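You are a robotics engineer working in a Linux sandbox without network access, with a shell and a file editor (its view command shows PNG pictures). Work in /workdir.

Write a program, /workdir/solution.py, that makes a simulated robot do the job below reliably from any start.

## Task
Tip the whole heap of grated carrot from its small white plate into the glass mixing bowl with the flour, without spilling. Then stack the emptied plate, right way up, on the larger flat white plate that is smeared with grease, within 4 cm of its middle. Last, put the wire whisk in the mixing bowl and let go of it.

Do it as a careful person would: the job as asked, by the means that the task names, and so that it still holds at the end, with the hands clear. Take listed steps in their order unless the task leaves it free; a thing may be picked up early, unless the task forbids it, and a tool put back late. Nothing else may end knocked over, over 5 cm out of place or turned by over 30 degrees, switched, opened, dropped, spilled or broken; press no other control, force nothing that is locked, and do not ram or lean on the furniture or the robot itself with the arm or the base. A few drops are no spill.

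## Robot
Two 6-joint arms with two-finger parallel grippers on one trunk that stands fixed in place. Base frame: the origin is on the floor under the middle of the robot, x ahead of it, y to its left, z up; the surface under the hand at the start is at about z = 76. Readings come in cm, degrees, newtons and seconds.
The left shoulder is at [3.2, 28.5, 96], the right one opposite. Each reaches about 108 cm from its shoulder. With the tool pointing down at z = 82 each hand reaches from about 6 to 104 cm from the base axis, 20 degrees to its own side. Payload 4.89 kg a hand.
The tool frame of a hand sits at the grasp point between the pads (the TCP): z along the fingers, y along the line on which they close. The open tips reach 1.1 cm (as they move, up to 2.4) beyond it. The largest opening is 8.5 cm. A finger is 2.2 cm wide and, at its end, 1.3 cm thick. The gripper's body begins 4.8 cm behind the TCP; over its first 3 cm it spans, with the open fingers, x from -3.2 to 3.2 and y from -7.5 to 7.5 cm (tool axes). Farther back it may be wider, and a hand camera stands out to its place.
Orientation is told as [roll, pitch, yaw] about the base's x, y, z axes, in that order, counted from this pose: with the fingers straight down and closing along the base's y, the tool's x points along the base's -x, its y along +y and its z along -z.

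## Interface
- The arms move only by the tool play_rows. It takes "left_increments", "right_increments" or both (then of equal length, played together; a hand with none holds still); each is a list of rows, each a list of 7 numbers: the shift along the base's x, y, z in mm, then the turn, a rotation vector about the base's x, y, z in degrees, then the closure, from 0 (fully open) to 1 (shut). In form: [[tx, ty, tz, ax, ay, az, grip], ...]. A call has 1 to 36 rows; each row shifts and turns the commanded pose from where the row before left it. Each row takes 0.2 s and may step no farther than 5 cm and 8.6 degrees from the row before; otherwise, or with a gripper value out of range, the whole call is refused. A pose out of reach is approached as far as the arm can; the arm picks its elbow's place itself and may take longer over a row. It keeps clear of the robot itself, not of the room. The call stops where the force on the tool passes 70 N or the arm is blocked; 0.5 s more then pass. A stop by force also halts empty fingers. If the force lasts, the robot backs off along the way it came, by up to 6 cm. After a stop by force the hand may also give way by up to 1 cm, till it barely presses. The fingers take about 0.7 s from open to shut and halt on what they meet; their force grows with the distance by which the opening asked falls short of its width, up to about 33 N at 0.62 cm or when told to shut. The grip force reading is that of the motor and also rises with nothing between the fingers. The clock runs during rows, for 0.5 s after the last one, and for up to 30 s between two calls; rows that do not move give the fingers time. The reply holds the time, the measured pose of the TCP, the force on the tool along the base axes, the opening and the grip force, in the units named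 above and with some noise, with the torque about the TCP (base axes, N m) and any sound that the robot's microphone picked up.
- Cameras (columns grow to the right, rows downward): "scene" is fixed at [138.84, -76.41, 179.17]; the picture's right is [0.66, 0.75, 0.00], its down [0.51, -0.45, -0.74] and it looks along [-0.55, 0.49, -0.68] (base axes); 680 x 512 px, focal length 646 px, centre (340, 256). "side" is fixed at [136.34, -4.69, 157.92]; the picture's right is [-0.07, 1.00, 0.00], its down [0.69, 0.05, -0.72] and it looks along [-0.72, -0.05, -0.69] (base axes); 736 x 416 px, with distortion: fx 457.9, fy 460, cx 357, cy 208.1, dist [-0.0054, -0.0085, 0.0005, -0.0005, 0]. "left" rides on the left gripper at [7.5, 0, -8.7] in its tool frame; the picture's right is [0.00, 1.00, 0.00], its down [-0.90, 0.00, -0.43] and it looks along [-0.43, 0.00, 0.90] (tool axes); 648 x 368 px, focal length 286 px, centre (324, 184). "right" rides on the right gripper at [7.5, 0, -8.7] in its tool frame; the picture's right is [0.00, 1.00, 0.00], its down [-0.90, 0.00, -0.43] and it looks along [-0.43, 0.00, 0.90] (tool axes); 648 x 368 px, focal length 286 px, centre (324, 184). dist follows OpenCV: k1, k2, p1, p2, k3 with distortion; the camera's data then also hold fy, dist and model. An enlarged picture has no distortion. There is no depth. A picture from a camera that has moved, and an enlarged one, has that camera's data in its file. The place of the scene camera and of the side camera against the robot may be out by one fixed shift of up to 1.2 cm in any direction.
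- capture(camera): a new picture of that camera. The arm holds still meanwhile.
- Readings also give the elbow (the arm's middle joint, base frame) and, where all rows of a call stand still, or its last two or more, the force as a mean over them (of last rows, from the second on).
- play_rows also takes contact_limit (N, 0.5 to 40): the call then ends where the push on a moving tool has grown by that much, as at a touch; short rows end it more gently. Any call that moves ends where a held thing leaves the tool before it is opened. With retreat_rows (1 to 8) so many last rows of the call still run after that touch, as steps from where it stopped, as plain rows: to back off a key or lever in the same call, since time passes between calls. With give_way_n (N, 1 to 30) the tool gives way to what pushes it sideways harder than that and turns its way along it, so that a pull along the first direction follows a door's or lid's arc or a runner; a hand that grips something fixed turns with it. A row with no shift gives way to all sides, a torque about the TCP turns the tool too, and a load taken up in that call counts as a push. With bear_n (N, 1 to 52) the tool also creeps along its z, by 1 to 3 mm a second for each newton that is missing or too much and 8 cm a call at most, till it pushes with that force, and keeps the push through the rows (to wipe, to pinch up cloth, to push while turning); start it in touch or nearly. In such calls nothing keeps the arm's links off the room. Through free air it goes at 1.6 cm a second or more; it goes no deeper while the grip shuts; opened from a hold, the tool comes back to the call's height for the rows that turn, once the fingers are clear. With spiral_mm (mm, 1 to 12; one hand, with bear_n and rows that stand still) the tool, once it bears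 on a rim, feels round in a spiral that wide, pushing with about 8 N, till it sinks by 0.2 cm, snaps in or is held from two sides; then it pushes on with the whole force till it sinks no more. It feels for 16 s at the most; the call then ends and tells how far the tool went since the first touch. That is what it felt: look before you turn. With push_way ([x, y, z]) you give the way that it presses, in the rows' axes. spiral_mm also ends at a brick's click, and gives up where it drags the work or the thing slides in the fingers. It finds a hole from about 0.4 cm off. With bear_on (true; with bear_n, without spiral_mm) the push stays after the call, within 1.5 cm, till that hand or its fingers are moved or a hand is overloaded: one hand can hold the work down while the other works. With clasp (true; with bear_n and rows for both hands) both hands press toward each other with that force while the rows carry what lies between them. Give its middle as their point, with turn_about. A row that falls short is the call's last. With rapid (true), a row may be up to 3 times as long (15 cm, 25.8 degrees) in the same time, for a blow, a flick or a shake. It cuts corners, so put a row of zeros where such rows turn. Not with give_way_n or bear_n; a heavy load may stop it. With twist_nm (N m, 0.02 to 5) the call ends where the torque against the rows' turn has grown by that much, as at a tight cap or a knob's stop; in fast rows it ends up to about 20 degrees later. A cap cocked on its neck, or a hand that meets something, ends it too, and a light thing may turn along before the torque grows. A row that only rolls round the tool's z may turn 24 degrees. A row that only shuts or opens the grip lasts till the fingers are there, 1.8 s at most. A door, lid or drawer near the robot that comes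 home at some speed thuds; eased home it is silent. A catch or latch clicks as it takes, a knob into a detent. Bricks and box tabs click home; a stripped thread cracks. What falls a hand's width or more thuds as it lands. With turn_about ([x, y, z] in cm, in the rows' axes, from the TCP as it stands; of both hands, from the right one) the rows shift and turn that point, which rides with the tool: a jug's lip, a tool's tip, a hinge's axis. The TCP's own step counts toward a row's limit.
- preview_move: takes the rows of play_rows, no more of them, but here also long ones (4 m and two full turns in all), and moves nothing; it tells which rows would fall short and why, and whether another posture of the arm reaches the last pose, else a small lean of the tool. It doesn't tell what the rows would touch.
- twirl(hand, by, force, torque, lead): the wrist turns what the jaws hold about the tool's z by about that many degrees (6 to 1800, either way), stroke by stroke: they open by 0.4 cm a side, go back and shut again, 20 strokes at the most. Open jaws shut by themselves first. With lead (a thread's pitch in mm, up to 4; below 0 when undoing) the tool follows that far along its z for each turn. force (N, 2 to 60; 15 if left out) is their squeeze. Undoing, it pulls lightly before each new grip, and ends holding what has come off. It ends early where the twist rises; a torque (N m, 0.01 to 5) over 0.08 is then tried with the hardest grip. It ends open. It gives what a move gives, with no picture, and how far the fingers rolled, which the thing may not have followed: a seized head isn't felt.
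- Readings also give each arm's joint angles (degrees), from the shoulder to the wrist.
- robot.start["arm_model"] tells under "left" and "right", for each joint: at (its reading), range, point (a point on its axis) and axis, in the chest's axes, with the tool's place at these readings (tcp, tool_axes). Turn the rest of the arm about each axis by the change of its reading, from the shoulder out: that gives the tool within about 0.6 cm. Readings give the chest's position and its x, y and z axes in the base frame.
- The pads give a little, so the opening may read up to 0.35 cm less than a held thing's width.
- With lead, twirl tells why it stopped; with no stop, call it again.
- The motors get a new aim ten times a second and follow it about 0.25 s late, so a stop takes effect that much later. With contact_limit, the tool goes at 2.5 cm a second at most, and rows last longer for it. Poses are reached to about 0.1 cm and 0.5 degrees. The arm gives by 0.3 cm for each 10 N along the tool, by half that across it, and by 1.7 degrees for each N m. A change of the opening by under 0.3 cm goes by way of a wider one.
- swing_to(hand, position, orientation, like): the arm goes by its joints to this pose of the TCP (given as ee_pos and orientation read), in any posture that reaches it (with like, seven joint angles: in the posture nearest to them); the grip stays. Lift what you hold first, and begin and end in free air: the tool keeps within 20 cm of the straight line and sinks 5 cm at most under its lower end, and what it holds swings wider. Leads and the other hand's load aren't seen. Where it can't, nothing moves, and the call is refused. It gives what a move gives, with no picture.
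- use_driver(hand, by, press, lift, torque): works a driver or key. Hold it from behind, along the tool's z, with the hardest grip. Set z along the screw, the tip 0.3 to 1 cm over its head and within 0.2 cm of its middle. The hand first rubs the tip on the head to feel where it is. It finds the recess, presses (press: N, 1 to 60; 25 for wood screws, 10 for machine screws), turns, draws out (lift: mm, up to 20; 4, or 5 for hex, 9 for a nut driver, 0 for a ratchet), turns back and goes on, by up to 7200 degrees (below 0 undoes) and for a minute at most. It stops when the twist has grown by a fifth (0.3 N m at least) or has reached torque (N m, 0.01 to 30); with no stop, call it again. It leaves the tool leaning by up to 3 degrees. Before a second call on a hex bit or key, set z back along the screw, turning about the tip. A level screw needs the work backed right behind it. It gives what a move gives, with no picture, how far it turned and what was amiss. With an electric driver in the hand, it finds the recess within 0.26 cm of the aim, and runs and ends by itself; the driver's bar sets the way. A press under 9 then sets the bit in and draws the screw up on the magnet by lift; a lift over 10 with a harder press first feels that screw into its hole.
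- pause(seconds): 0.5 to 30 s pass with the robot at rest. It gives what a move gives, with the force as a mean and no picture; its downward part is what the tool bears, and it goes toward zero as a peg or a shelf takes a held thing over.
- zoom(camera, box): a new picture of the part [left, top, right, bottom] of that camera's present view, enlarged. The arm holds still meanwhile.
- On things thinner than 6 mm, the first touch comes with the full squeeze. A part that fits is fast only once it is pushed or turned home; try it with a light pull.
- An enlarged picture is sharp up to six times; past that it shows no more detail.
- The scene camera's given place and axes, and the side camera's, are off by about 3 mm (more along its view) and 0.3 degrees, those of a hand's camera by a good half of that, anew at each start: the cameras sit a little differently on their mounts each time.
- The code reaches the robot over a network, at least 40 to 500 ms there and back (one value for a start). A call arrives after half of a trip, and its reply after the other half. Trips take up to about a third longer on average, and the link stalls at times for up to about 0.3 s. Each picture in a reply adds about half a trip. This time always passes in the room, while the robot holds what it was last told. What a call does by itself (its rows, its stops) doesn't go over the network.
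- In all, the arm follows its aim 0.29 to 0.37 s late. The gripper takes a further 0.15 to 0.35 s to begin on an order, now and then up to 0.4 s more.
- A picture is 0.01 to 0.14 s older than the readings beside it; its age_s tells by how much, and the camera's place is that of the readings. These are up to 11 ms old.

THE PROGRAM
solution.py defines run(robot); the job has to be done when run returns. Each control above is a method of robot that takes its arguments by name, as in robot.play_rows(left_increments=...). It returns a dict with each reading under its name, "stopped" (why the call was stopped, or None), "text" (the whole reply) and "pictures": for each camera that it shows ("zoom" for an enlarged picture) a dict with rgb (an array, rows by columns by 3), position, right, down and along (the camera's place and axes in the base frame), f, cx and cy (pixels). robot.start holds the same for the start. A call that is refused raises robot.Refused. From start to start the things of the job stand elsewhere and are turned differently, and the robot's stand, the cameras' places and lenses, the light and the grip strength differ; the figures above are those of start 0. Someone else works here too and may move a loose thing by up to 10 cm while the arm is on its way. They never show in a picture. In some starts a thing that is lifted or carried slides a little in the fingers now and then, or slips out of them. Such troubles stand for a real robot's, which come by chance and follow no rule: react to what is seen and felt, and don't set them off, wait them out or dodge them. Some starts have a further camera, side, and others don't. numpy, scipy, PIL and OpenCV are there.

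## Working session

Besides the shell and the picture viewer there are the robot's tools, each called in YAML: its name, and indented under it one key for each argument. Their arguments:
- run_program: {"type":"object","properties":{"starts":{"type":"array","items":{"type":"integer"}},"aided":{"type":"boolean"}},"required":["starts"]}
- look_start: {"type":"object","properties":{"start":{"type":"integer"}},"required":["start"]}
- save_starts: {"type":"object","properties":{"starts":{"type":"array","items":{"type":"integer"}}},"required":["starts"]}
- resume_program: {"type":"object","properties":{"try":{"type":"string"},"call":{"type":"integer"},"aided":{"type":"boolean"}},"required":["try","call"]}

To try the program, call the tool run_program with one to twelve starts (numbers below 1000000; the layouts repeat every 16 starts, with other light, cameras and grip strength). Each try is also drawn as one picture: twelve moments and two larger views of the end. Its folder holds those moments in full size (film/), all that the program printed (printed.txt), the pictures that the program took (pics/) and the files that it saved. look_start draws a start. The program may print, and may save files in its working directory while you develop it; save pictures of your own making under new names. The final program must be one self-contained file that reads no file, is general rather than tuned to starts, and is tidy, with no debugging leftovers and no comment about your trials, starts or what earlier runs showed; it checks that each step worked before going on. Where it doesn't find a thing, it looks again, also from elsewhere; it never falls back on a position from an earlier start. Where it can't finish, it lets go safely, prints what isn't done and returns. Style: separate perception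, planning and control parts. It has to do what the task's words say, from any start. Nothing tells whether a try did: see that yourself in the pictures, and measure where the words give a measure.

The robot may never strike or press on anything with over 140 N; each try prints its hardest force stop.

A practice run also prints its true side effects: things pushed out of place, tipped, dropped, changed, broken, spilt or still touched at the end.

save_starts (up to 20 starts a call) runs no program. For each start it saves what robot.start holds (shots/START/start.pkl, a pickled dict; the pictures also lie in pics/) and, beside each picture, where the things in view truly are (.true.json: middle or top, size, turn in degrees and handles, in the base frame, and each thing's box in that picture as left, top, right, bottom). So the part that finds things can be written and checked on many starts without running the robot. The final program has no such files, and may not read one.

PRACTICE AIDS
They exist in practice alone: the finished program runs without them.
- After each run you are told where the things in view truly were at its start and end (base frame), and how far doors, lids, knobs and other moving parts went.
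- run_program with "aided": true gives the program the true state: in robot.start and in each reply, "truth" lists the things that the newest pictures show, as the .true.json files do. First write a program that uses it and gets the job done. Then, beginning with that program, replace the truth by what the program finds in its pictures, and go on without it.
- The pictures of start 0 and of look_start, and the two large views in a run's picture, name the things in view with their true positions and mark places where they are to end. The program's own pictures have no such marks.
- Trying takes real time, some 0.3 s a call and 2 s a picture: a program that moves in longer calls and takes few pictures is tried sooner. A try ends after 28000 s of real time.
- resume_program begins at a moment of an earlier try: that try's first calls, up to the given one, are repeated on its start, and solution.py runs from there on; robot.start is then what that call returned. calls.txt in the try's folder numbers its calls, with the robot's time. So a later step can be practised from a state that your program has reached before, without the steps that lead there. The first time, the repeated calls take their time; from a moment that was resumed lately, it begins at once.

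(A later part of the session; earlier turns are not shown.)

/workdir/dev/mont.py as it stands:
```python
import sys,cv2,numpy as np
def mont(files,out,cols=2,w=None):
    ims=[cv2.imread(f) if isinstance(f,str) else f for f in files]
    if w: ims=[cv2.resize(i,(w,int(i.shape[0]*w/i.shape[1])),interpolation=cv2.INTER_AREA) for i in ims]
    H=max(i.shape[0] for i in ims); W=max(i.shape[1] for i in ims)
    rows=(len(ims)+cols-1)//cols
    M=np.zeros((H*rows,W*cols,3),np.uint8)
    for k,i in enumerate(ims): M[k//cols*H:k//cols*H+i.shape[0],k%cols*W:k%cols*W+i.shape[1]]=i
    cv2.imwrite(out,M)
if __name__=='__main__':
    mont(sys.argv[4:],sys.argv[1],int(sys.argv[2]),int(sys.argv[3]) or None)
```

```bash
cd /workdir && cat src/b_see.py
```

```text
# ======================================================================================
# Perception: outlines of known size, found where the lines of several pictures agree
# ======================================================================================

FAINTEST_LINE = 0.002       # in the logarithm of brightness
BALL_SKIN = np.array([way for way in product((-1, 0, 1), repeat=3) if any(way)], float)
BALL_SKIN /= np.linalg.norm(BALL_SKIN, axis=1, keepdims=True)


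def camera_pose(picture):
    pose = shift(picture["position"])
    pose[:3, :3] = np.column_stack([picture["right"], picture["down"], picture["along"]])
    return pose


def skins(spheres):
    """A cloud of points on the surface of each sphere."""
    return spheres[:, None, :3] + spheres[:, None, 3:] * BALL_SKIN


class Grid:
    """A square raster around the origin of a pose: columns go along its x, rows along its y."""

    def __init__(self, pose, reach, cell):
        self.pose, self.cell, self.half = pose, cell, int(np.ceil(reach / cell))
        self.size = 2 * self.half + 1
        self.x, self.y = np.meshgrid(*[cell * np.arange(-self.half, self.half + 1)] * 2)

    def place(self, index):
        return carry(self.pose, np.array([[self.x.flat[index], self.y.flat[index], 0.0]]))[0]

    def peaks(self, scores, count, apart=3.0):
        """The best places that lie apart from each other, as indices into the scores."""
        scores = scores.copy()
        for _ in range(count):
            index = scores.argmax()
            yield index
            scores[np.hypot(self.x - self.x.flat[index], self.y - self.y.flat[index]) < apart] = -1.0


class View:
    """One picture with its camera, less the parts that the given clouds of points hide."""

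    def __init__(self, picture, blockers=()):
        pose = camera_pose(picture)
        lens = np.array([[picture["f"], 0, picture["cx"] - 0.5],
                         [0, picture["f"], picture["cy"] - 0.5], [0, 0, 1]])
        self.eye, self.focal, self.matrix = place_of(pose), picture["f"], lens @ pose[:3, :3].T
        self.log = np.log(picture["rgb"].astype(np.float32) + 12)
        self.grey = self.log.mean(axis=2)
        self.clear = np.ones(self.grey.shape, np.uint8)
        for cloud in blockers:
            pixels, depth = self.project(cloud)
            if (depth > 1).mean() > 0.7:
                outline = cv2.convexHull(np.clip(pixels[depth > 1], -3e4, 3e4).astype(np.int32))
                cv2.fillConvexPoly(self.clear, outline, 0)

    def project(self, points):
        ray = (points - self.eye) @ self.matrix.T
        return ray[..., :2] / np.maximum(ray[..., 2:], 1e-3), ray[..., 2]

    def plan(self, image, grid):
        """The image as it falls on the grid, and where the grid is in sight."""
        stride = grid.cell * self.focal / np.linalg.norm(place_of(grid.pose) - self.eye)
        if stride > 1.5:
            image = cv2.GaussianBlur(image, (0, 0), 0.35 * stride)
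        warp = self.matrix @ np.column_stack([grid.cell * grid.pose[:3, :2], grid.place(0) - self.eye])
        size, flags, steps = (grid.size, grid.size), cv2.WARP_INVERSE_MAP, np.arange(grid.size)
        ahead = warp[2, 0] * steps + warp[2, 1] * steps[:, None] + warp[2, 2] > 1
        sight = cv2.warpPerspective(self.clear, warp, size, flags=flags | cv2.INTER_NEAREST) * ahead
        return (cv2.warpPerspective(image, warp, size, flags=flags | cv2.INTER_LINEAR,
                                    borderMode=cv2.BORDER_REPLICATE), sight.astype(np.float32))


class Lines:
    """For each place of a plane and each direction: how much a line stands out there.

    The filters are long and thin, so a faint outline shows even where stripes cross it.
    """

    def __init__(self, views, grid, directions, width, length):
        self.grid, self.directions = grid, directions
        size = fft.next_fast_len(grid.size + 16)
        u, v = np.meshgrid(*[2 * np.pi * fft.fftfreq(size, grid.cell).astype(np.float32)] * 2)
        bands = []
        for angle in np.arange(directions, dtype=np.float32) * np.float32(np.pi / directions):
            across = (u * np.cos(angle) + v * np.sin(angle)) * float(width)
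            along = (v * np.cos(angle) - u * np.sin(angle)) * float(length)
            bands.append(np.maximum(across, 0) ** 1.5 * np.exp(-(across ** 2 + along ** 2) / 2))
        box = (2 * int(1.8 / grid.cell) + 1,) * 2
        self.strength = np.zeros((directions, grid.size, grid.size), np.float32)
        self.sight = np.zeros((grid.size, grid.size), np.float32)
        for view in views:
            image, sight = view.plan(view.grey, grid)
            sight = cv2.erode(sight, np.ones((5, 5)))
            if not sight.any():
                continue
            spectrum = fft.fft2(np.pad(image, (0, size - grid.size), mode="edge"))
            for plane, band in zip(self.strength, bands):
                energy = np.abs(fft.ifft2(spectrum * band))[:grid.size, :grid.size]
                usual = cv2.blur(cv2.blur(energy, box), box)
                excess = sight * (energy - usual) / (energy + usual + FAINTEST_LINE)
                plane += excess - sight * (excess.sum() / sight.sum())
            self.sight += sight

    def along(self, strokes, window, azimuth=0.0):
        """The mean strength on strokes (x, y, normal), for each place of a smaller grid."""
        total, sight = np.zeros((2, window.size, window.size), np.float32)
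        corners = np.rint(strokes[:, :2] @ turn(UP, azimuth)[:2, :2].T / window.cell).astype(int)
        for (column, row), normal in zip(corners + self.grid.half - window.half, strokes[:, 2]):
            part = np.s_[row:row + window.size, column:column + window.size]
            total += self.strength[round((normal + azimuth) / 180 * self.directions) % self.directions][part]
            sight += self.sight[part]
        return total / (sight + 0.4 * len(strokes))


def ring_strokes(radius, count):
    return circle(radius, count) + np.outer(np.arange(count) * 360 / count, UP)


# What shows of each thing: rings as (height, radius, width of the line), and the score it needs.
OUTLINES = {DISH: [(TABLE + 2.8, 8.4, 0.1)],
            PLATTER: [(TABLE + 2.0, 9.9, 0.1)],
            BOWL: [(TABLE + 8.9, 9.95, 0.1), (TABLE + 1.25, 7.2, 0.25)]}    # rim and flour


def outline_scores(views, thing, window):
    """How well the thing's rings are seen, if it stands at each place of the window."""
    kind, scores = replace(thing, x=0, y=0), 0.0
    x, y = place_of(window.pose)[:2]
    for height, radius, width in OUTLINES[kind]:
        width = max(width, window.cell)
        grid = Grid(shift([x, y, height]), window.half * window.cell + radius + 2, window.cell)
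        directions = 24 if width < 0.15 else 12
        lines = Lines(views, grid, directions, width, 0.8)
        scores += lines.along(ring_strokes(radius, 4 * directions), window)
    return cv2.GaussianBlur(scores, (0, 0), 1.0)


def find_round(views, thing, reach):
    """Likely places of the thing within reach of where it was, as (score, thing), best first."""
    wide = Grid(shift(thing.middle), reach, 0.22)
    found = []
    for index in wide.peaks(outline_scores(views, thing, wide), 2):
        close = Grid(shift(wide.place(index)), 1.0, 0.1)
        scores = outline_scores(views, thing, close)
        found.append((float(scores.max()), thing.at(close.place(scores.argmax()))))
    return sorted(found, key=lambda item: -item[0])


HANDLE_SIDES = np.array(list(product(np.linspace(-4.8, 4.8, 7), (-HANDLE_RADIUS, HANDLE_RADIUS), [90])))
HANDLE_INSIDE = np.array(list(product(np.linspace(-5, 5, 6), [0], (-45, -22, 0, 22, 45))))
WIRES = np.array([[x, slope * (x - 5.0), 90 + np.degrees(np.arctan(slope))]
                  for x, slope in product((7.5, 9, 10.5, 12, 13.5), (-0.27, -0.11, 0.11, 0.27))])


def whisk_scores(views, window, azimuths):
    """Scores of the handle and of the wires, for each azimuth and each place of the window."""
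    grid = Grid(window.pose, window.half * window.cell + 15, window.cell)
    long = Lines(views, grid, 36 if window.cell < 0.15 else 24, window.cell, 0.9)
    short = Lines(views, grid, 8, window.cell, 0.45)
    handle = [long.along(HANDLE_SIDES, window, azimuth) - 0.7 * short.along(HANDLE_INSIDE, window, azimuth)
              for azimuth in azimuths]
    return np.array(handle), np.array([long.along(WIRES, window, azimuth) for azimuth in azimuths])


def fit_whisk(views, whisk):
    """The whisk's pose close to the given one, in that pose's plane, and its score."""
    window, azimuths = Grid(whisk, 2.2, 0.11), np.arange(-7.5, 7.6, 1.5)
    handle, wires = whisk_scores(views, window, azimuths)
    best, index = divmod(int((handle + wires).argmax()), window.size ** 2)
    pose = whisk @ shift([window.x.flat[index], window.y.flat[index], 0]) @ turn(UP, azimuths[best])
    return float(min(handle[best].flat[index], 2.5 * wires[best].flat[index])), pose


def lying_whisk(place, azimuth):
    return shift([place[0], place[1], HANDLE_HEIGHT]) @ turn(UP, azimuth) @ turn(Y, -WHISK_RISE)


def find_whisk(views, around, reach):
    """Likely poses of the whisk on the table, as (score, pose), best first."""
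    window, azimuths = Grid(shift([*around[:2], HANDLE_HEIGHT + 0.3]), reach, 0.2), np.arange(0, 360, 7.5)
    handle, wires = whisk_scores(views, window, azimuths)
    scores = handle + 1.5 * wires
    found = []
    for index in window.peaks(scores.max(axis=0), 3, apart=4.0):
        azimuth = azimuths[scores.reshape(len(azimuths), -1)[:, index].argmax()]
        found += [fit_whisk(views, lying_whisk(window.place(index), azimuth + back)) for back in (0, 180)]
    return sorted(found, key=lambda item: -item[0])
```

```bash
cd /workdir && cat src/c_plan.py src/d_control.py
```

```text
# ======================================================================================
# Planning: poses and paths that are in reach and keep clear of the other things
# ======================================================================================

PINCH_DEPTH, PINCH_GAP = 1.9, 1.4       # how far the pads go over the dish's rim; their opening
CARRY_HEIGHT = BOWL.z + 5.8             # of the dish's rim, so that its foot clears the bowl
FULL_TILT = 120.0
SHAKE = 4.5
WHISK_GAP = 4.2
WHISK_PITCH = 19.0                      # steep enough to slide home against the bowl's wall


class Reach:
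    """Rates paths of one hand, with its load, among the things on the table."""

    def __init__(self, arm, wrist_over, things, width=0.5, load=None):
        self.arm, self.wrist_over, self.things = arm, wrist_over, list(things)
        self.balls = gripper_balls(width)
        if load is not None:
            self.balls = np.vstack([self.balls, carry_balls(*load)])

    def measure(self, path):
        """The least clearance (cm) and the least joint slack (degrees) along the path."""
        joints, slack, links = self.arm.solve(path, self.wrist_over)
        if len(path) > 1 and np.abs(np.diff(joints, axis=0)).max() > 60:
            return 0.0, -60.0
        points = np.concatenate([carry(path, self.balls[:, :3]), links], axis=1)
        radii = np.concatenate([self.balls[:, 3], np.full(links.shape[1], LINK_RADIUS)])
        clearance = links[..., 2].min() - LINK_RADIUS - TABLE
        for thing in self.things:
            aside = np.hypot(points[..., 0] - thing.x, points[..., 1] - thing.y) - thing.radius
            over = points[..., 2] - thing.z
            gap = np.where((aside > 0) & (over > 0), np.hypot(aside, over), np.maximum(aside, over))
            clearance = min(clearance, (gap - radii).min())
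        return float(clearance), float(slack.min())

    def merit(self, path, room=3.5):
        """Up to 1 for a path with room to spare; under 0 for one that would hit or fall short."""
        clearance, slack = self.measure(path)
        return min(1.0, clearance / room, (slack - 2) / 16)

    def route(self, start, goal):
        """The best of the straight way and some detours upwards and towards the shoulder."""
        half = densify([start, goal], step=1e9, angle=1e9)
        move, spin = step_between(*half)
        middle = shift(place_of(start) + move / 2) @ turn(spin / 2, 1) @ shift(-place_of(start)) @ start
        inward = -heading(azimuth_of(place_of(middle) - self.arm.base))
        top = max(start[2, 3], goal[2, 3])
        ways = [(0.0, [start, goal])]
        for back, rise in product((0, 6, 12, 20), (0, 6, 14)):
            cost = 0.02 + 0.004 * (back + rise)
            ways.append((cost, [start, shift(back * inward + rise * UP) @ middle, goal]))
            over = [shift(back * inward + (top + rise - end[2, 3]) * UP) @ end for end in (start, goal)]
            ways.append((cost + 0.03, [start, *over, goal]))
        return best_of((self.merit(densify(way, 3, 8), 2.0), cost, way) for cost, way in ways)


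def best_of(options):
    """Of (merit, cost, plan) the plan with the most merit less its cost; None if none works."""
    working = [(merit - cost, index, plan) for index, (merit, cost, plan) in enumerate(options)
               if merit > 0]
    return max(working)[2] if working else None


def looking_pose(target, azimuth, off_vertical, distance):
    """A tool pose that shows the target in the free part of the hand camera's picture."""
    tool = turn(UP, azimuth) @ turn(Y, 14 - off_vertical) @ TOOL_DOWN
    sight = (turn(UP, azimuth) @ turn(Y, -off_vertical))[:3, :3] @ -UP
    return shift(np.asarray(target) - distance * sight) @ tool @ shift([-7.5, 0, 8.7])


def rim_pinch(camera_side):
    """The tool's pose in the dish's frame: pads along the wall, at the dish's -x side."""
    along = turn(Y, DISH_SLOPE)[:3, 0]
    pose = shift(-DISH.radius * X + (PINCH_DEPTH - TIP_REACH) * along)
    pose[:3, :3] = np.column_stack([camera_side * Y, np.cross(along, camera_side * Y), along])
    return pose


def level_dish(middle, azimuth):
    return shift(middle) @ turn(UP, azimuth)


@dataclass
class Pinch:
    """Tool poses on the way to the dish's rim, and the dish's pose in the tool's frame."""
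    hover: np.ndarray
    ready: np.ndarray
    grasp: np.ndarray
    grip: np.ndarray


def plan_pinch(arm, dish, bowl, things):
    """Choose where to pinch the rim, and on which side the camera leaves room to pour."""
    reach = Reach(arm, True, things, PINCH_GAP)
    outward = azimuth_of(dish.middle - arm.base)
    options = []
    for side in (-1, 1):
        grip = np.linalg.inv(rim_pinch(side))
        pour_merit = 1.0 if bowl is None else max(
            option[0] - option[1] for option in pour_options(arm, grip, bowl, things))
        for aside in np.arange(-90, 91, 3.0):
            grasp = level_dish(dish.middle, outward + aside) @ rim_pinch(side)
            ready = grasp @ shift(-4.0 * UP)
            hover = shift(14 * UP - 2 * heading(outward + aside)) @ ready
            merit = reach.merit(densify([hover, ready, grasp, shift(12 * UP) @ grasp], 3), 3.0)
            options.append((min(merit, pour_merit), abs(aside) / 400 + (1 - merit) / 5,
                            Pinch(hover, ready, grasp, grip)))
    return best_of(options)


@dataclass
class Pour:
    """The dish tips about its lip, which stays just short of the bowl's middle."""
    bowl: Round
    grip: np.ndarray
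    lip: float          # the lip's angle on the dish, from the side opposite the fingers
    azimuth: float      # the way the carrot slides, at the first and at the last tilt
    swing: float

    def dish(self, tilt):
        azimuth = self.azimuth + self.swing * np.clip((tilt - 20) / (FULL_TILT - 20), 0, 1)
        short = np.interp(tilt, (0, 80, FULL_TILT), (2.0, 2.0, 3.0))
        height = np.interp(tilt, (0, 25, 60, FULL_TILT),
                           (CARRY_HEIGHT, self.bowl.z + 3.0, self.bowl.z, self.bowl.z - 0.3))
        lip = [self.bowl.x, self.bowl.y, height] - short * heading(azimuth)
        return level_dish(lip, azimuth) @ turn(Y, tilt) @ shift(-DISH.radius * X) @ turn(UP, -self.lip)

    def path(self, first, last, step=4.0):
        tilts = np.linspace(first, last, 1 + max(1, int(np.ceil(abs(last - first) / step))))
        return np.array([self.dish(tilt) for tilt in tilts]) @ np.linalg.inv(self.grip)


def pour_options(arm, grip, bowl, things):
    """Ways to tip the dish sideways, with the camera's side up, as (merit, cost, pour)."""
    others = [thing for thing in things if thing.distance(bowl) > 3]
    loaded = Reach(arm, True, others, load=(grip, DISH_BALLS))
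    bare = Reach(arm, True, [bowl])
    camera_side = np.sign(np.linalg.inv(grip)[1, 0])
    outward = azimuth_of(bowl.middle - arm.base)
    for lip, aside, swing in product((55, 65, 75, 85), range(-50, 41, 10), (-30, -15, 0, 15, 30)):
        pour = Pour(bowl, grip, -camera_side * lip, outward + aside - camera_side * lip, swing)
        path = pour.path(0, FULL_TILT, 15)
        path = np.concatenate([path, [shift(SHAKE * UP) @ path[-1]]])
        merit = min(loaded.merit(path), bare.merit(path, 2.0))
        yield merit, (lip - 55) / 300 + abs(swing) / 300 + abs(aside) / 1000, pour


@dataclass
class SetDown:
    """Tool poses for setting the dish down, and the level way in which the hand leaves."""
    hover: np.ndarray
    rest: np.ndarray
    away: np.ndarray


def plan_set_down(arm, grip, middle, things, now):
    """Set the dish down with its rim at middle, its far side a little lower than the fingers."""
    loaded = Reach(arm, True, things, load=(grip, DISH_BALLS))
    bare = Reach(arm, True, things, 2.5)
    tool = np.linalg.inv(grip)
    fingers = azimuth_of(-place_of(tool))
    present = azimuth_of(now[:3, 2])
    options = []
    for azimuth in np.arange(-60, 140, 5.0):
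        foot = level_dish(middle - DISH_DEPTH * UP, azimuth) @ shift(DISH_FOOT * X) @ turn(Y, 5)
        rest = foot @ shift(DISH_DEPTH * UP - DISH_FOOT * X) @ turn(UP, -fingers) @ tool
        away = -heading(azimuth_of(rest[:3, 2]))
        hover, clear = shift(13 * UP) @ rest, shift(4 * away + UP) @ rest
        merit = min(loaded.merit(densify([hover, shift(UP) @ rest], 3)),
                    bare.merit(densify([rest, clear, shift(14 * UP) @ clear], 3), 2.5))
        options.append((merit, abs(azimuth - present) / 600, SetDown(hover, rest, away)))
    return best_of(options)


@dataclass
class Pick:
    """Tool poses on the way to the whisk's handle, and the whisk's pose in the tool's frame."""
    hover: np.ndarray
    ready: np.ndarray
    grasp: np.ndarray
    grip: np.ndarray


def plan_pick(arm, whisk, bowl, things):
    """Grip the handle across, leaning towards the wires so that the bowl stays in reach."""
    reach = Reach(arm, False, things, WHISK_GAP)
    azimuth = azimuth_of(whisk[:3, 0])
    options = []
    for lean, flip, along in product((40, 34, 28, 20, 10, 0, -15), (0, 180), (0.0, -1.5)):
        tips = carry(whisk, np.array([[along, 0, -1.0]]))[0]
        tips[2] += 0.8 * abs(np.sin(np.radians(lean)))
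        grasp = (shift(tips) @ turn(UP, azimuth) @ turn(Y, -lean) @ TOOL_DOWN @ turn(UP, flip)
                 @ shift((0.1 - TIP_REACH) * UP))
        ready = grasp @ shift(-5.0 * UP)
        pick = Pick(shift(10 * UP) @ ready, ready, grasp, np.linalg.inv(grasp) @ whisk)
        merit = reach.merit(densify([pick.hover, ready, grasp, shift(13 * UP) @ grasp], 3), 2.0)
        if merit > 0:
            merit = min(merit, max(option[0] for option in lay_options(arm, pick.grip, bowl, things)))
        options.append((merit, abs(lean - 28) / 200 + flip / 1000 + abs(along) / 30, pick))
    return best_of(options)


@dataclass
class Lay:
    """Tool poses with the whisk level over the bowl, then with its handle on the rim."""
    hover: np.ndarray
    rest: np.ndarray
    ahead: np.ndarray


def lay_options(arm, grip, bowl, things):
    """Ways to lean the whisk across the bowl's middle, as (merit, cost, lay)."""
    others = [thing for thing in things if thing.distance(bowl) > 3]
    reach = Reach(arm, False, others, WHISK_GAP, load=(grip, WHISK_BALLS))
    outward = azimuth_of(bowl.middle - arm.base)
    to_tip = (bowl.radius - 0.4 + BOWL_INSIDE) / np.cos(np.radians(WHISK_PITCH)) - 1.6
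    tool = shift([to_tip - WHISK_TIP, 0, HANDLE_RADIUS]) @ np.linalg.inv(grip)
    for aside in np.arange(-60, 61, 5.0):
        rim = level_dish(bowl.middle - (bowl.radius - 0.4) * heading(outward + aside), outward + aside)
        pitched = rim @ turn(Y, WHISK_PITCH)
        lay = Lay(rim @ shift([-1, 0, 5.5]) @ tool, pitched @ tool, pitched[:3, 0])
        home = shift(2.5 * lay.ahead) @ lay.rest
        path = [lay.hover, shift(2 * UP) @ lay.rest, lay.rest, home, home @ shift(-7 * UP)]
        yield reach.merit(densify(path, 3), 3.0), abs(aside) / 400, lay


# ======================================================================================
# Control: moving the hands, taking pictures, and the steps of the job with their checks
# ======================================================================================

MAX_ROWS = 36
ATTEMPTS = 4

# Places of the TCP, with azimuth and lean, from which the two hands scan the table.
SCAN = [{"right": ((66, -30, 115), 0, 12), "left": ((66, 20, 115), -10, 12)},
        {"right": ((76, -38, 113), 25, 28), "left": ((76, 0, 113), -20, 22)}]
WIDER_SCAN = [{"right": ((48, -28, 118), 0, 0), "left": ((48, 18, 118), 0, 0)},
              {"right": ((78, -16, 116), 10, 20), "left": ((78, 28, 116), -10, 20)}]


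class Trouble(Exception):
    """A step did not work out."""


class Hand:
    """One arm with its gripper."""

    def __init__(self, robot, side):
        self.robot, self.side, self.reading = robot, side, robot.start
        self.arm = Kinematics(robot.start, side)
        self.gap = min(self.width, OPENING)
        self.load = None

    def read(self, name):
        return np.array(self.reading[f"{self.side}_{name}"], float)

    @property
    def pose(self):
        pose = shift(self.read("ee_pos"))
        pose[:3, :3] = Rotation.from_euler("xyz", self.read("orientation"), degrees=True).as_matrix()
        return pose @ TOOL_DOWN

    @property
    def width(self):
        return float(self.read("width"))

    @property
    def wrist_over(self):
        return bool(self.read("joint angles")[5] < 0)

    def reach(self, things):
        return Reach(self.arm, self.wrist_over, things, self.width, self.load)

    def spheres(self):
        """Spheres in the base frame that cover the arm and the hand as they stand."""
        links = self.arm.solve(self.pose[None], self.wrist_over)[2][0]
        return np.vstack([balls(links, LINK_RADIUS + 1), carry_balls(self.pose, gripper_balls(self.width))])

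    def play(self, path, gaps=None, **options):
        """Play one row for each step of the path; return why it was stopped, if it was."""
        gaps = np.full(len(path) - 1, self.gap) if gaps is None else gaps
        rows = []
        for a, b, gap in zip(path, path[1:], gaps):
            move, spin = step_between(a, b)
            rows.append([*(10 * move), *spin, np.clip(1 - gap / OPENING, 0, 1)])
        self.gap = gaps[-1]
        for part in np.array_split(np.array(rows), np.ceil(len(rows) / MAX_ROWS)):
            self.reading = self.robot.play_rows(**{f"{self.side}_increments": part.tolist()}, **options)
            if self.reading["stopped"]:
                return self.reading["stopped"]
        return None

    def move(self, *poses, step=3.0, angle=6.0, **options):
        """Go smoothly through the poses, and check that the hand got there."""
        stopped = self.play(eased([self.pose, *poses], step, angle), **options)
        self.check_arrival(poses[-1], stopped)

    def check_arrival(self, goal, stopped):
        move, spin = step_between(self.pose, goal)
        if stopped or np.linalg.norm(move) > 1.0 or np.linalg.norm(spin) > 4:
            raise Trouble(f"the {self.side} hand did not get where it was sent ({stopped or 'fell short'})")

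    def feel(self, goal, force, step=0.25):
        """Go straight towards the goal; true if the hand touched something on the way."""
        return bool(self.play(densify([self.pose, goal], step, 2.0), contact_limit=force))

    def travel(self, goal, things, **options):
        """Go to the goal by a way that keeps clear of the things."""
        way = self.reach(things).route(self.pose, goal)
        if way is None:
            raise Trouble(f"no free way for the {self.side} hand")
        self.move(*way[1:], **options)

    def swing(self, goal, wrist_over):
        """Go to a pose high over the table, changing the posture of the wrist on the way."""
        joints = self.arm.solve(goal[None], wrist_over)[0][0]
        orientation = Rotation.from_matrix((goal @ TOOL_DOWN)[:3, :3]).as_euler("xyz", degrees=True)
        self.reading = self.robot.swing_to(hand=self.side, position=place_of(goal).tolist(),
                                           orientation=orientation.tolist(),
                                           like=np.insert(joints, 2, 0).tolist())
        self.check_arrival(goal, self.reading["stopped"])

    def set_gap(self, gap):
        self.gap = gap
        self.play([self.pose] * 4)

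    def weight(self):
        """The mean downward force on the tool, at rest."""
        self.reading = self.robot.pause(seconds=1.5)
        return -float(self.read("ft_force")[2])
```

```bash
cd /workdir && cat dev/job_aided.py; cat dev/env.py dev/logs.py
```

```text
import pickle
LOG=[]
class Job:
    def __init__(s,robot):
        s.robot=robot; s.right=Hand(robot,'right'); s.left=Hand(robot,'left'); s.hands={'right':s.right,'left':s.left}
        s.cams=list(robot.start['pictures']); s.fixed=[c for c in s.cams if c not in s.hands]
        s.T={}; s.last={c:robot.start['pictures'][c] for c in s.cams}
        s.mount={h:np.linalg.inv(s.hands[h].pose)@s.campose(s.last[h]) for h in s.hands}
        for c in s.cams: s.log('start',c,False,robot.start,s.last[c])
        s.seen={}
    def campose(s,p):
        m=shift(p['position']); m[:3,:3]=np.column_stack([p['right'],p['down'],p['along']]); return m
    def log(s,tag,cam,zoom,rep,pic):
        tr={t['name']:t for t in rep['truth']}
        for n,t in tr.items():
            if n in s.T and 'mat' not in n and n not in getattr(s,'held',()) and np.linalg.norm(np.subtract(t['centre'],s.T[n]['centre']))>0.6: print('  moved',tag,n,s.T[n]['centre'],s.T[n]['yaw'],'->',t['centre'],t['yaw'],t['tilt'])
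        s.T.update(tr)
        p=dict(pic); p['rgb']=cv2.imencode('.png',pic['rgb'])[1]
        LOG.append(dict(tag=tag,cam=cam,zoom=zoom,pic=p,truth=dict(s.T),hands={h:dict(pose=H.pose,width=H.width,over=H.wrist_over,load=H.load) for h,H in s.hands.items()}))
    def shoot(s,tag,cam,target=None,radius=None):
        if target is not None:
            p=s.last[cam]; C=s.hands[cam].pose@s.mount[cam] if cam in s.hands else s.campose(p)
            q=carry(np.linalg.inv(C),np.array([target]))[0]
            if q[2]<3: return
            u,v,r=p['cx']+p['f']*q[0]/q[2],p['cy']+p['f']*q[1]/q[2],p['f']*radius/q[2]
            H,W=p['rgb'].shape[:2]
            box=[int(max(0,u-r)),int(max(0,v-r)),int(min(W,u+r)),int(min(H,v+r))]
            if box[2]-box[0]<30 or box[3]-box[1]<30: return
            rep=s.robot.zoom(camera=cam,box=box); s.log(tag,cam,True,rep,rep['pictures']['zoom'])
        else:
            rep=s.robot.capture(camera=cam); s.log(tag,cam,False,rep,rep['pictures'][cam])
    def look(s,tag,target,radius,raw=(),zoom=()):
        for c in raw: s.shoot(tag,c)
        for c in zoom: s.shoot(tag,c,target,radius)
    def tr(s,n,m): return m.at(s.T[n]['centre'])
    @property
    def dish(s): return s.tr('plate',DISH)
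    @property
    def bowl(s): return s.tr('glass mixing bowl',BOWL)
    @property
    def platter(s): return s.tr('used side plate',PLATTER)
    @property
    def whisk(s):
        t=s.T['whisk']; yaw=(t['yaw']+90)%180-90; c=np.array(t['centre'])-6.6*heading(yaw)
        return shift([c[0],c[1],HANDLE_HEIGHT])@turn(UP,yaw)@turn(Y,-WHISK_RISE)
    def watch(s,hand,target,things,azs):
        opts=[]
        R=Reach(hand.arm,hand.wrist_over,things,hand.width)
        for az,off,d in product(azs,(20,30,40,50),(36,42,48)):
            P=looking_pose(target,az,off,d)
            opts.append((R.merit(P[None],8),abs(off-35)/200+abs(d-40)/200+abs(az-azs[0])/400,P))
        hand.travel(best_of(opts),things,step=4.5,angle=8)
    def run(s):
        R,L=s.right,s.left
        for st in SCAN:
            for h,(p,az,lean) in st.items():
                s.hands[h].move(shift(p)@turn(UP,az)@turn(Y,-lean)@TOOL_DOWN,step=4.5,angle=8)
            for h in st: s.shoot('scan',h)
        b=s.bowl; o=lambda x,y,z,r: Round(x+b.x-93.3,y+b.y+2.5,z,r)
        obst=[o(77.7,-10.2,84.7,4.0),o(74.5,-38.5,82.8,7.5),o(105.2,-13.9,98.2,4.3)]
        s.watch(L,s.bowl.middle,obst,(-55,-45,-35,-65))
        s.look('bowl0',s.bowl.middle,13,zoom=['left']+s.fixed)
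        # dish
        for k in range(5):
            dish=s.dish; things=obst+[s.bowl,s.platter]
            P=plan_pinch(R.arm,dish,s.bowl,things)
            if not R.wrist_over: R.swing(shift(10*UP)@P.hover,True)
            R.gap=PINCH_GAP
            R.travel(P.hover,things+[dish])
            s.look('dish_hover',dish.middle,11,raw=['right','left']+s.fixed[:1],zoom=['right'])
            if s.dish.distance(dish)>0.5: continue
            R.move(P.ready)
            s.look('dish_ready',dish.middle,11,raw=['right'],zoom=s.fixed[:1])
            if s.dish.distance(dish)>0.5: R.move(P.hover); continue
            if R.feel(P.grasp,6): print('touch at insertion',R.reading['stopped']); R.move(P.ready,P.hover); s.shoot('x','scene'); continue
            tare=R.weight(); R.set_gap(0); s.held=['plate']
            s.look('dish_shut',dish.middle,11,raw=['right'])
            w0=R.width
            try:
                R.load=(P.grip,DISH_BALLS)
                R.move(shift(3*UP)@P.grasp,step=1); wt=R.weight()-tare
                print('dish w',w0,R.width,end='; ')
                if R.width<0.15: raise Trouble('empty')
                R.move(shift(12*UP)@P.grasp,step=2)
                break
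            except Trouble as e:
                print(e,R.width); s.held=[]; R.load=None; s.look('slip',dish.middle,20,raw=['right'],zoom=s.fixed); print(s.T['plate']); R.set_gap(PINCH_GAP); R.move(R.pose@shift(-4*UP),P.hover)
        s.look('dish_lifted',place_of(R.pose@P.grip),12,raw=['right','left'],zoom=s.fixed[:1]); s.rep(P.grip)
        for k in range(4):
            bowl=s.bowl; things=obst+[bowl,s.platter]
            pour=best_of(pour_options(R.arm,P.grip,bowl,things))
            R.travel(shift(7*UP)@pour.path(0,0)[0],things,step=2,angle=4)
            s.look('bowl_hover',bowl.middle,13,raw=['right','left'],zoom=['left']+s.fixed)
            if s.bowl.distance(bowl)>0.5: continue
            R.move(*pour.path(0,25),step=2,angle=4)
            s.look('bowl_ready',bowl.middle,13,raw=['right'],zoom=['left']+s.fixed); s.rep(P.grip)
            if s.bowl.distance(bowl)>0.5: R.move(*pour.path(25,0)); continue
            break
        R.move(*pour.path(25,FULL_TILT,3),step=2,angle=3)
        s.look('tipped',place_of(R.pose@P.grip),12,raw=['right']); s.rep(P.grip)
        top=pour.path(FULL_TILT,FULL_TILT)[0]
        for k in range(1):
            st=R.play([top]+[shift(SHAKE*UP)@top,top]*5+[top]*2)
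            if st: print('shake',st)
            s.look('shaken',place_of(R.pose@P.grip),12,raw=['right'],zoom=s.fixed[:1]); s.rep(P.grip)
        R.move(*pour.path(FULL_TILT,0),step=3,angle=5)
        s.look('emptied',place_of(R.pose@P.grip),12,raw=['right'],zoom=['left']); s.rep(P.grip)
        for k in range(4):
            pl=s.platter; things=obst+[s.bowl]
            S=plan_set_down(R.arm,P.grip,[pl.x,pl.y,TABLE+STACK_RISE+DISH.z-TABLE],things,R.pose)
            R.travel(S.hover,things+[pl])
            s.look('platter_hover',pl.middle,13,raw=['right']+s.fixed[:1]); s.rep(P.grip)
            if s.platter.distance(pl)>0.5: continue
            R.move(shift(4*UP)@S.rest)
            s.look('platter_ready',pl.middle,13,raw=['right'],zoom=s.fixed[:1])
            if s.platter.distance(pl)>0.5: continue
            break
        t=R.feel(shift(-2*UP)@S.rest,2.5); print('set',t,'%.2f'%(R.pose[2,3]-S.rest[2,3]),end='; ')
        p=R.pose; R.play([shift(h*UP)@p for h in np.linspace(0,1.0,7)],np.linspace(0.6,2.4,6)); R.load=None
        p=R.pose; R.move(shift(4*S.away)@p,step=1); R.move(shift(4*S.away+14*UP)@p)
        s.look('stacked',pl.middle,13,raw=['right'],zoom=['right']+s.fixed[:1]); s.held=[]
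        print('stack',s.T['plate']['centre'],s.T['plate']['tilt'],'off %.1f'%s.dish.distance(s.platter))
        things=obst+[s.bowl,s.platter]
        R.move(shift(16*UP)@R.pose); R.gap=OPENING
        R.swing(shift((62,-30,115))@turn(UP,20)@turn(Y,-20)@TOOL_DOWN,False)
        s.watch(R,s.bowl.middle,things,(55,45,35,65))
        s.look('bowl1',s.bowl.middle,13,raw=['right'],zoom=['right'])
        for k in range(5):
            wh=s.whisk; things=obst+[s.bowl,s.platter]
            K=plan_pick(L.arm,wh,s.bowl,things); mid=carry(wh,np.array([7*X]))[0]
            L.gap=OPENING
            L.travel(looking_pose(carry(wh,np.array([3*X]))[0],azimuth_of(wh[:3,0]),15,33),things)
            s.look('whisk_look',mid,16,raw=['left'],zoom=['left']+s.fixed[:1])
            L.gap=WHISK_GAP
            L.travel(K.hover,things)
            s.look('whisk_hover',mid,16,raw=['left','right'])
            if np.linalg.norm(place_of(s.whisk)-place_of(wh))>0.5: continue
            L.move(K.ready)
            s.look('whisk_ready',mid,16,raw=['left'])
            if np.linalg.norm(place_of(s.whisk)-place_of(wh))>0.5: L.move(K.hover); continue
            if L.feel(K.grasp,4): print('touch at whisk',L.pose[2,3]-K.grasp[2,3])
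            L.set_gap(0); s.held=['whisk']; w0=L.width
            try:
                L.load=(K.grip,WHISK_BALLS)
                L.move(shift(13*UP)@K.grasp,step=2)
                print('whisk w',w0,L.width,end='; ')
                if L.width<1: raise Trouble('empty')
                break
            except Trouble as e:
                print(e,L.width); s.held=[]; L.load=None; s.look('slip',mid,20,raw=['left'],zoom=s.fixed); print(s.T['whisk']); L.set_gap(WHISK_GAP); L.move(shift(5*UP)@K.hover)
        s.look('whisk_lifted',place_of(L.pose@K.grip@shift(7*X)),16,raw=['left','right']); s.repw(K.grip)
        for k in range(4):
            bowl=s.bowl; things=obst+[bowl,s.platter]
            lay=best_of(lay_options(L.arm,K.grip,bowl,things))
            L.travel(lay.hover,things)
            s.look('lay_hover',bowl.middle,18,raw=['left','right'],zoom=['right']+s.fixed[:1]); s.repw(K.grip)
            if s.bowl.distance(bowl)>0.5: continue
            break
        L.move(shift(1.8*UP)@lay.rest,step=1.5,angle=3)
        t=L.feel(shift(-2*UP)@lay.rest,1.5,0.07); print('rim',t,'%.2f'%(L.pose[2,3]-lay.rest[2,3]),end='; ')
        p=shift(0.2*UP)@L.pose; L.move(p)
        t=L.feel(shift(3.5*lay.ahead)@p,1.5,0.08); print('wall',t,'%.2f'%((place_of(L.pose)-place_of(p))@lay.ahead),end='; ')
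        p=L.pose; L.play([p]*7,np.linspace(1.9,3.0,6)); L.load=None
        L.move(p@shift(-7*UP),step=1); L.move(shift(12*UP-14*heading(azimuth_of(lay.ahead)))@L.pose)
        s.look('laid',bowl.middle,20,raw=['left','right'],zoom=['right']+s.fixed[:1])
        t=s.T['whisk']; print('whisk end',np.round(np.subtract(t['centre'],[s.bowl.x,s.bowl.y,0]),1),t['yaw'],t['tilt'])
    def rep(s,grip):
        D=s.right.pose@grip; t=s.T['plate']; c=carry(D,np.array([-1.5*UP]))[0]
        if np.linalg.norm(np.array(t['centre'])-c)>0.8: print('   inhand',LOG[-1]['tag'],'d(tool)',np.round((np.array(t['centre'])-c)@s.right.pose[:3,:3],1),'tilt',t['tilt'],'vs %.0f'%np.degrees(np.arccos(np.clip(D[2,2],-1,1))),'w',s.right.width)
    def repw(s,grip):
        D=s.left.pose@grip; t=s.T['whisk']; c=carry(D,np.array([6.6*X]))[0]
        if np.linalg.norm(np.array(t['centre'])-c)>0.5: print('   inhand',LOG[-1]['tag'],'d(whisk)',np.round((np.array(t['centre'])-c)@D[:3,:3],1),'w',s.left.width)
def run(robot):
    try: Job(robot).run()
    except (Trouble,robot.Refused) as e:
        import traceback; print(traceback.format_exc()[-500:])
    finally: pickle.dump(LOG,open('log.pkl','wb'))
import time
for _f in ('a_head','b_see','c_plan'): exec(open(f'/workdir/src/{_f}.py').read())
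exec(open('/workdir/dev/logs.py').read())
np.set_printoptions(precision=2,suppress=True,linewidth=200)
ST=pickle.load(open('/workdir/shots/0/start.pkl','rb')); KIN={h:Kinematics(ST,h) for h in('left','right')}
def clouds(e,load=True):
    out=[]
    for h,H in e['hands'].items():
        links=KIN[h].solve(H['pose'][None],H['over'])[2][0]
        for b in np.vstack([balls(links,LINK_RADIUS+1),carry_balls(H['pose'],gripper_balls(H['width']))]): out.append(b[:3]+b[3]*BALL_SKIN)
        if H['load'] is not None and load:
            B=carry_balls(H['pose']@H['load'][0],H['load'][1]); out.append((B[:,None,:3]+B[:,None,3:]*BALL_SKIN).reshape(-1,3))
    return out
def view(e,load=True): return View(e['pic'],clouds(e,load))
NAMES={'dish':'plate','bowl':'glass mixing bowl','platter':'used side plate'}
def true(e,n): return np.array(e['truth'][NAMES.get(n,n)]['centre'])
ALL=range(14)
def two(S,g,c,lim=None):
    x,y=g.x+g.pose[0,3],g.y+g.pose[1,3]; d=np.hypot(x-c[0],y-c[1]); near=np.where(d<1.5,S,-9); far=np.where((d>2.5)&(d<(lim or 999)),S,-9)
    if not lim: far=np.where((x<110)&(x>30)&(y>-55)&(y<45),far,-9)
    i,j=near.argmax(),far.argmax(); return near.flat[i],far.flat[j],x.flat[i]-c[0],y.flat[i]-c[1]
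def report(res):
    for k,v in res.items():
        v=np.array(v); print('%-11s %-6s'%k,'true %.3f (min %.3f) false %.3f (max %.3f) ratio min %.2f'%(v[:,0].mean(),v[:,0].min(),v[:,1].mean(),v[:,1].max(),(v[:,0]/v[:,1]).min()),'err',v[:,2:].mean(0),v[:,2:].std(0))
scanviews=lambda L:[e for e in L if e['tag'] in('start','scan') and e['cam'] in('left','right')]

def true_whisk(e):
    t=e['truth']['whisk']; yaw=(t['yaw']+90)%180-90; c=np.array(t['centre'])-5.95*heading(yaw)+0.12*heading(yaw+90)
    return shift([c[0],c[1],HANDLE_HEIGHT])@turn(UP,yaw)@turn(Y,-WHISK_RISE)
def lev(c,z): return shift([c[0],c[1],z])
def rgbplan(v,g): 
    im,ok=v.plan(v.log,g); return np.clip((np.exp(im)-12)*(0.4+0.6*ok[...,None]),0,255).astype(np.uint8)
import pickle,glob,numpy as np,cv2,sys
sys.path.insert(0,'/workdir/dev')
from mont import mont
def logfile(s,run=None):
    f=sorted(glob.glob(f'/workdir/runs/{run or "*"}_start{s}/log.pkl')); return f[-1] if f else None
def loadlog(s,run=None):
    L=pickle.load(open(logfile(s,run),'rb'))
    for e in L: e['pic']['rgb']=cv2.imdecode(e['pic']['rgb'],1)
    return L
def sel(L,tag,cam=None,zoom=None): return [e for e in L if e['tag']==tag and cam in(None,e['cam']) and zoom in (None,e['zoom'])]
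def label(im,t):
    im=np.ascontiguousarray(im).copy(); cv2.putText(im,t,(5,22),0,0.7,(255,255,0),2); return im
def save(ims,cols,name='/workdir/tmp/a.png',w=None): mont([np.ascontiguousarray(i[...,::-1]) if i.ndim==3 else np.dstack([i]*3) for i in ims],name,cols,w)
```

```bash
cd /workdir && cat dev/exp1.py; cat dev/exp2.py; cat dev/ev1.py dev/ev2.py dev/mont.py dev/t1.py
```

```text
class Exp(Job):
    def left_over(s,tag,grip):
        R=s.right; s.shoot(tag,'right',place_of(R.pose@grip),9); 
        e=LOG[-1]; p=e['pic']; rgb=cv2.imdecode(p['rgb'],1).astype(float)
        P=carry(R.pose@grip,circle(8.0))-p['position']; uv=np.stack([p['cx']+p['f']*(P@p['right'])/(P@p['along']),p['cy']+p['f']*(P@p['down'])/(P@p['along'])],1)
        m=np.zeros(rgb.shape[:2],np.uint8); cv2.fillConvexPoly(m,uv.astype(np.int32),1)
        o=(rgb[...,0]>1.25*rgb[...,1])&(rgb[...,0]>1.9*rgb[...,2])&(rgb[...,0]>50)&(m>0)
        t=s.T['plate']; c=carry(R.pose@grip,np.array([-1.5*UP]))[0]
        print(tag,'%.1f'%(100*o.sum()/m.sum()),np.round((np.array(t['centre'])-c)@R.pose[:3,:3],1),end='; ')
    def run(s):
        R,L=s.right,s.left
        L.move(shift((50,45,120))@TOOL_DOWN,step=4.5)
        b=s.bowl; o=lambda x,y,z,r: Round(x+b.x-93.3,y+b.y+2.5,z,r)
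        obst=[o(77.7,-10.2,84.7,4.0),o(74.5,-38.5,82.8,7.5),o(105.2,-13.9,98.2,4.3)]
        dish=s.dish; things=obst+[s.bowl,s.platter]
        P=plan_pinch(R.arm,dish,s.bowl,things)
        R.swing(shift(10*UP)@P.hover,True); R.gap=PINCH_GAP
        R.travel(P.hover,things+[dish]); R.move(P.ready)
        R.feel(P.grasp@shift(-0.8*UP),4)
        R.set_gap(0.7)
        up=P.grasp[:3,1]*np.sign(P.grasp[2,1])
        G=shift(0.15*up)@P.grasp
        R.move(G@shift(-0.8*UP)); s.held=['plate']
        t=R.feel(G@shift(1.5*UP),3,0.15); d=(np.linalg.inv(P.grasp)@R.pose)[:3,3]
        s.shoot('in','right'); print('touch',t,'depth %.2f'%(1.9+d[2]),np.round(d,2),R.read('ft_force'),'dish moved',np.round(np.subtract(s.T['plate']['centre'],dish.middle),1),s.T['plate']['tilt'])
        R.move(R.pose@shift(-0.1*UP)); R.set_gap(0); G=R.pose; grip=np.linalg.inv(G)@level_dish(s.dish.middle,azimuth_of(G[:3,2]))
        R.load=(grip,DISH_BALLS); R.move(shift(12*UP)@G,step=2); s.left_over('full',grip); print(R.width,s.T['plate']['tilt'])
        bowl=s.bowl; pour=best_of(pour_options(R.arm,grip,bowl,things))
        R.travel(pour.path(0,0)[0],things,step=2,angle=4)
        R.move(*pour.path(0,FULL_TILT,3),step=2,angle=3)
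        s.left_over('120',grip)
        top=pour.path(FULL_TILT,FULL_TILT)[0]
        for a in (4.5,8,11,14.5):
            st=R.play([top]+[shift(a*UP)@top,top]*4+[top]*3,rapid=a>5); t0=R.reading['time_s']
            if st: print(st)
            s.left_over('v%d'%a,grip)
        n=(top@grip)[:3,2]
        t2=shift(3*UP)@top; R.move(t2)
        st=R.play([t2]+[shift(-8*n)@t2,t2]*4+[t2]*3,rapid=True); s.left_over('n8',grip)
        s.shoot('end','scene',bowl.middle,25)
def run(robot):
    try: Exp(robot).run()
    except (Trouble,robot.Refused) as e:
        import traceback; print(traceback.format_exc()[-300:])
    finally: pickle.dump(LOG,open('exp.pkl','wb'))

class Exp(Job):
    def run(s):
        R,L=s.right,s.left
        b=s.bowl; o=lambda x,y,z,r: Round(x+b.x-93.3,y+b.y+2.5,z,r)
        obst=[o(77.7,-10.2,84.7,4.0),o(74.5,-38.5,82.8,7.5),o(105.2,-13.9,98.2,4.3)]
        dish=s.dish; things=obst+[s.bowl,s.platter]
        P=plan_pinch(R.arm,dish,s.bowl,things); az=azimuth_of(P.grasp[:3,2])
        R.swing(shift(10*UP)@P.hover,True); R.gap=PINCH_GAP
        R.travel(P.hover,things+[dish]); R.move(P.ready); s.held=['plate']
        k=int(s.platter.x*10)%2
        for dip,gap,off in ([(30,1.4,0.15),(30,1.4,0.3),(30,1.4,0.45),(30,2.0,0.6),(30,2.0,0.8)],[(26,1.4,0.15),(26,1.4,0.35),(26,1.4,0.5),(34,1.4,0.3),(34,1.4,0.5)])[k]:
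            s.shoot('in','scene',dish.middle,12); dish=s.dish
            along=turn(Y,dip)[:3,0]; G=shift(-DISH.radius*X-TIP_REACH*along); G[:3,:3]=np.column_stack([Y,np.cross(along,Y),along]); G=level_dish(dish.middle,az)@G
            R.set_gap(gap); R.move(G@shift(-1.5*UP)); R.move(G@shift(0.8*UP),step=1); G=G@shift(off*Y); R.move(G@shift(0.8*UP))
            out=[]
            for d in (2.0,2.4,2.7,3.0,3.3):
                t=R.feel(G@shift(d*UP),4,0.15); e=(np.linalg.inv(G)@R.pose)[:3,3]; T=truth_of(R.reading,'plate')
                out.append('%.1f:%.1f/%.1f'%(e[2],np.hypot(T['centre'][0]-dish.x,T['centre'][1]-dish.y),T['tilt'])+('T' if t else ''))
                if t: break
            print(dip,gap,off,*out)
            R.move(R.pose@shift(-0.5*UP),G@shift(-off*Y+0.8*UP),G@shift(-off*Y-2*UP),step=1)
def truth_of(r,n): return [t for t in r['truth'] if t['name']==n][0]
def run(robot):
    try: Exp(robot).run()
    except (Trouble,robot.Refused) as e:
        import traceback; print(traceback.format_exc()[-300:])
exec(open('/workdir/dev/env.py').read())
F=lambda *a:(lambda L:sel(L,*a)[-1:])
J=[('dish','scan',scanviews),('dish','hover',F('dish_hover','right',False)),('dish','hoverz',F('dish_hover','right',True)),('dish','ready',F('dish_ready','right')),('platter','scan',scanviews),('platter','hover',F('platter_hover','right')),('platter','ready',F('platter_ready','right')),('bowl','scan',scanviews),('bowl','L',F('bowl0','left')),('bowl','hover',F('bowl_hover','right')),('bowl','ready',F('bowl_ready','right')),('bowl','fixed',lambda L:sel(L,'bowl_ready','scene')+sel(L,'bowl_ready','side')),('bowl','R',F('bowl1','right',True)),('bowl','lay',F('lay_hover','right',True)),('bowl','layL',F('lay_hover','left'))]
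res={};tm={}
for s in ALL:
    L=loadlog(s)
    for n,k,f in J:
        E=f(L)
        if not E: continue
        c=true(E[-1],n); M={'dish':DISH,'platter':PLATTER,'bowl':BOWL}[n]; t=time.time()
        r=find_round([view(e) for e in E],M.at((70,-5)) if k=='scan' else M.at(c+[1.03,-2.04,0]),50 if k=='scan' else 12); tm[n,k]=round(time.time()-t,1)
        good=[x for x in r if x[1].distance(M.at(c))<2]; bad=[x for x in r if x[1].distance(M.at(c))>=2]
        if not good: print('missed',s,n,k); continue
        res.setdefault((n,k),[]).append((good[0][0],bad[0][0] if bad else 0.01,*(good[0][1].middle-c)[:2]))
report(res); print(tm)
exec(open('/workdir/dev/env.py').read())
F=lambda *a:(lambda L:sel(L,*a)[-1:])
J=[('scan',scanviews),('look',F('whisk_look','left',False)),('lookz',F('whisk_look','left',True)),('hover',F('whisk_hover','left')),('ready',F('whisk_ready','left')),('R',F('whisk_hover','right'))]
res={};tm={}
for s in ALL:
    L=loadlog(s)
    for k,f in J:
        E=f(L)
        if not E: continue
        W=true_whisk(E[-1]); t=time.time()
        r=find_whisk([view(e) for e in E],(70,-5) if k=='scan' else place_of(W)+[1.03,-2.04,0],50 if k=='scan' else 12); tm[k]=round(time.time()-t,1)
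        d=lambda P:np.linalg.inv(W)@P
        ok=lambda x: np.linalg.norm(place_of(d(x[1])))<3 and d(x[1])[0,0]>0.9
        good=[x for x in r if ok(x)]; bad=[x for x in r if not ok(x)]
        if not good: print('missed',s,k); continue
        D=d(good[0][1]); res.setdefault(('whisk',k),[]).append((good[0][0],bad[0][0],*place_of(D)[:2],azimuth_of(D[:3,0])))
report(res); print(tm)
import sys,cv2,numpy as np
def mont(files,out,cols=2,w=None):
    ims=[cv2.imread(f) if isinstance(f,str) else f for f in files]
    if w: ims=[cv2.resize(i,(w,int(i.shape[0]*w/i.shape[1])),interpolation=cv2.INTER_AREA) for i in ims]
    H=max(i.shape[0] for i in ims); W=max(i.shape[1] for i in ims)
    rows=(len(ims)+cols-1)//cols
    M=np.zeros((H*rows,W*cols,3),np.uint8)
    for k,i in enumerate(ims): M[k//cols*H:k//cols*H+i.shape[0],k%cols*W:k%cols*W+i.shape[1]]=i
    cv2.imwrite(out,M)
if __name__=='__main__':
    mont(sys.argv[4:],sys.argv[1],int(sys.argv[2]),int(sys.argv[3]) or None)
import pickle,time
for f in ('a_head','c_plan'): exec(open(f'/workdir/src/{f}.py').read())
np.set_printoptions(precision=1,suppress=True)
st=pickle.load(open('/workdir/shots/0/start.pkl','rb')); R=Kinematics(st,'right'); L=Kinematics(st,'left')
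print(R.upper,R.fore,R.offset,R.wrist,R.tool,L.upper,L.fore,L.offset,L.wrist,L.tool)
for dx,dy in product((-5,0,5),(-5,0,5)):
    o=lambda x,y,z,r: Round(x+dx,y+dy,z,r)
    dish=o(90.9,-21.7,79.05,8.45); bowl=o(93.3,-2.5,85,9.95); plat=o(47,-12,78,9.9)
    things=[bowl,plat,o(77.7,-10.2,84.7,4.0),o(74.5,-38.5,82.8,7.5),o(105.2,-13.9,98.2,4.3)]
    t=time.time(); out=[]
    for side in (-1,1):
        m,c,p=max(pour_options(R,np.linalg.inv(rim_pinch(side)),bowl,things),key=lambda o:o[0]-o[1])
        out.append(f'side {side}: m {m:.2f} lip {p.lip:.0f} az {p.azimuth:.0f} sw {p.swing}')
    P=plan_pinch(R,dish,bowl,things)
    S=plan_set_down(R,P.grip,plat.middle+1.6*UP,[t for t in things if t is not plat],P.grasp)
    wh=shift([72.9+dx,17.5+dy,HANDLE_HEIGHT])@turn(UP,-11)@turn(Y,-5); K=plan_pick(L,wh,bowl,things)
    m,c,l=max(lay_options(L,K.grip,bowl,things),key=lambda o:o[0]-o[1])
    print(dx,dy,*out,'| pinch az %.0f side %d'%(azimuth_of(P.grasp[:3,2]),np.sign(P.grasp[1,0])),np.array(Reach(R,True,things,1.4).measure(densify([P.hover,P.ready,P.grasp]))),'set az %.0f'%azimuth_of(-S.away),'pick',place_of(K.grasp),'lean %.0f'%np.degrees(np.arccos(-K.grasp[2,2])),'lay %.2f %.0f'%(m,azimuth_of(l.ahead)),place_of(l.rest),'%.1fs'%(time.time()-t))
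```

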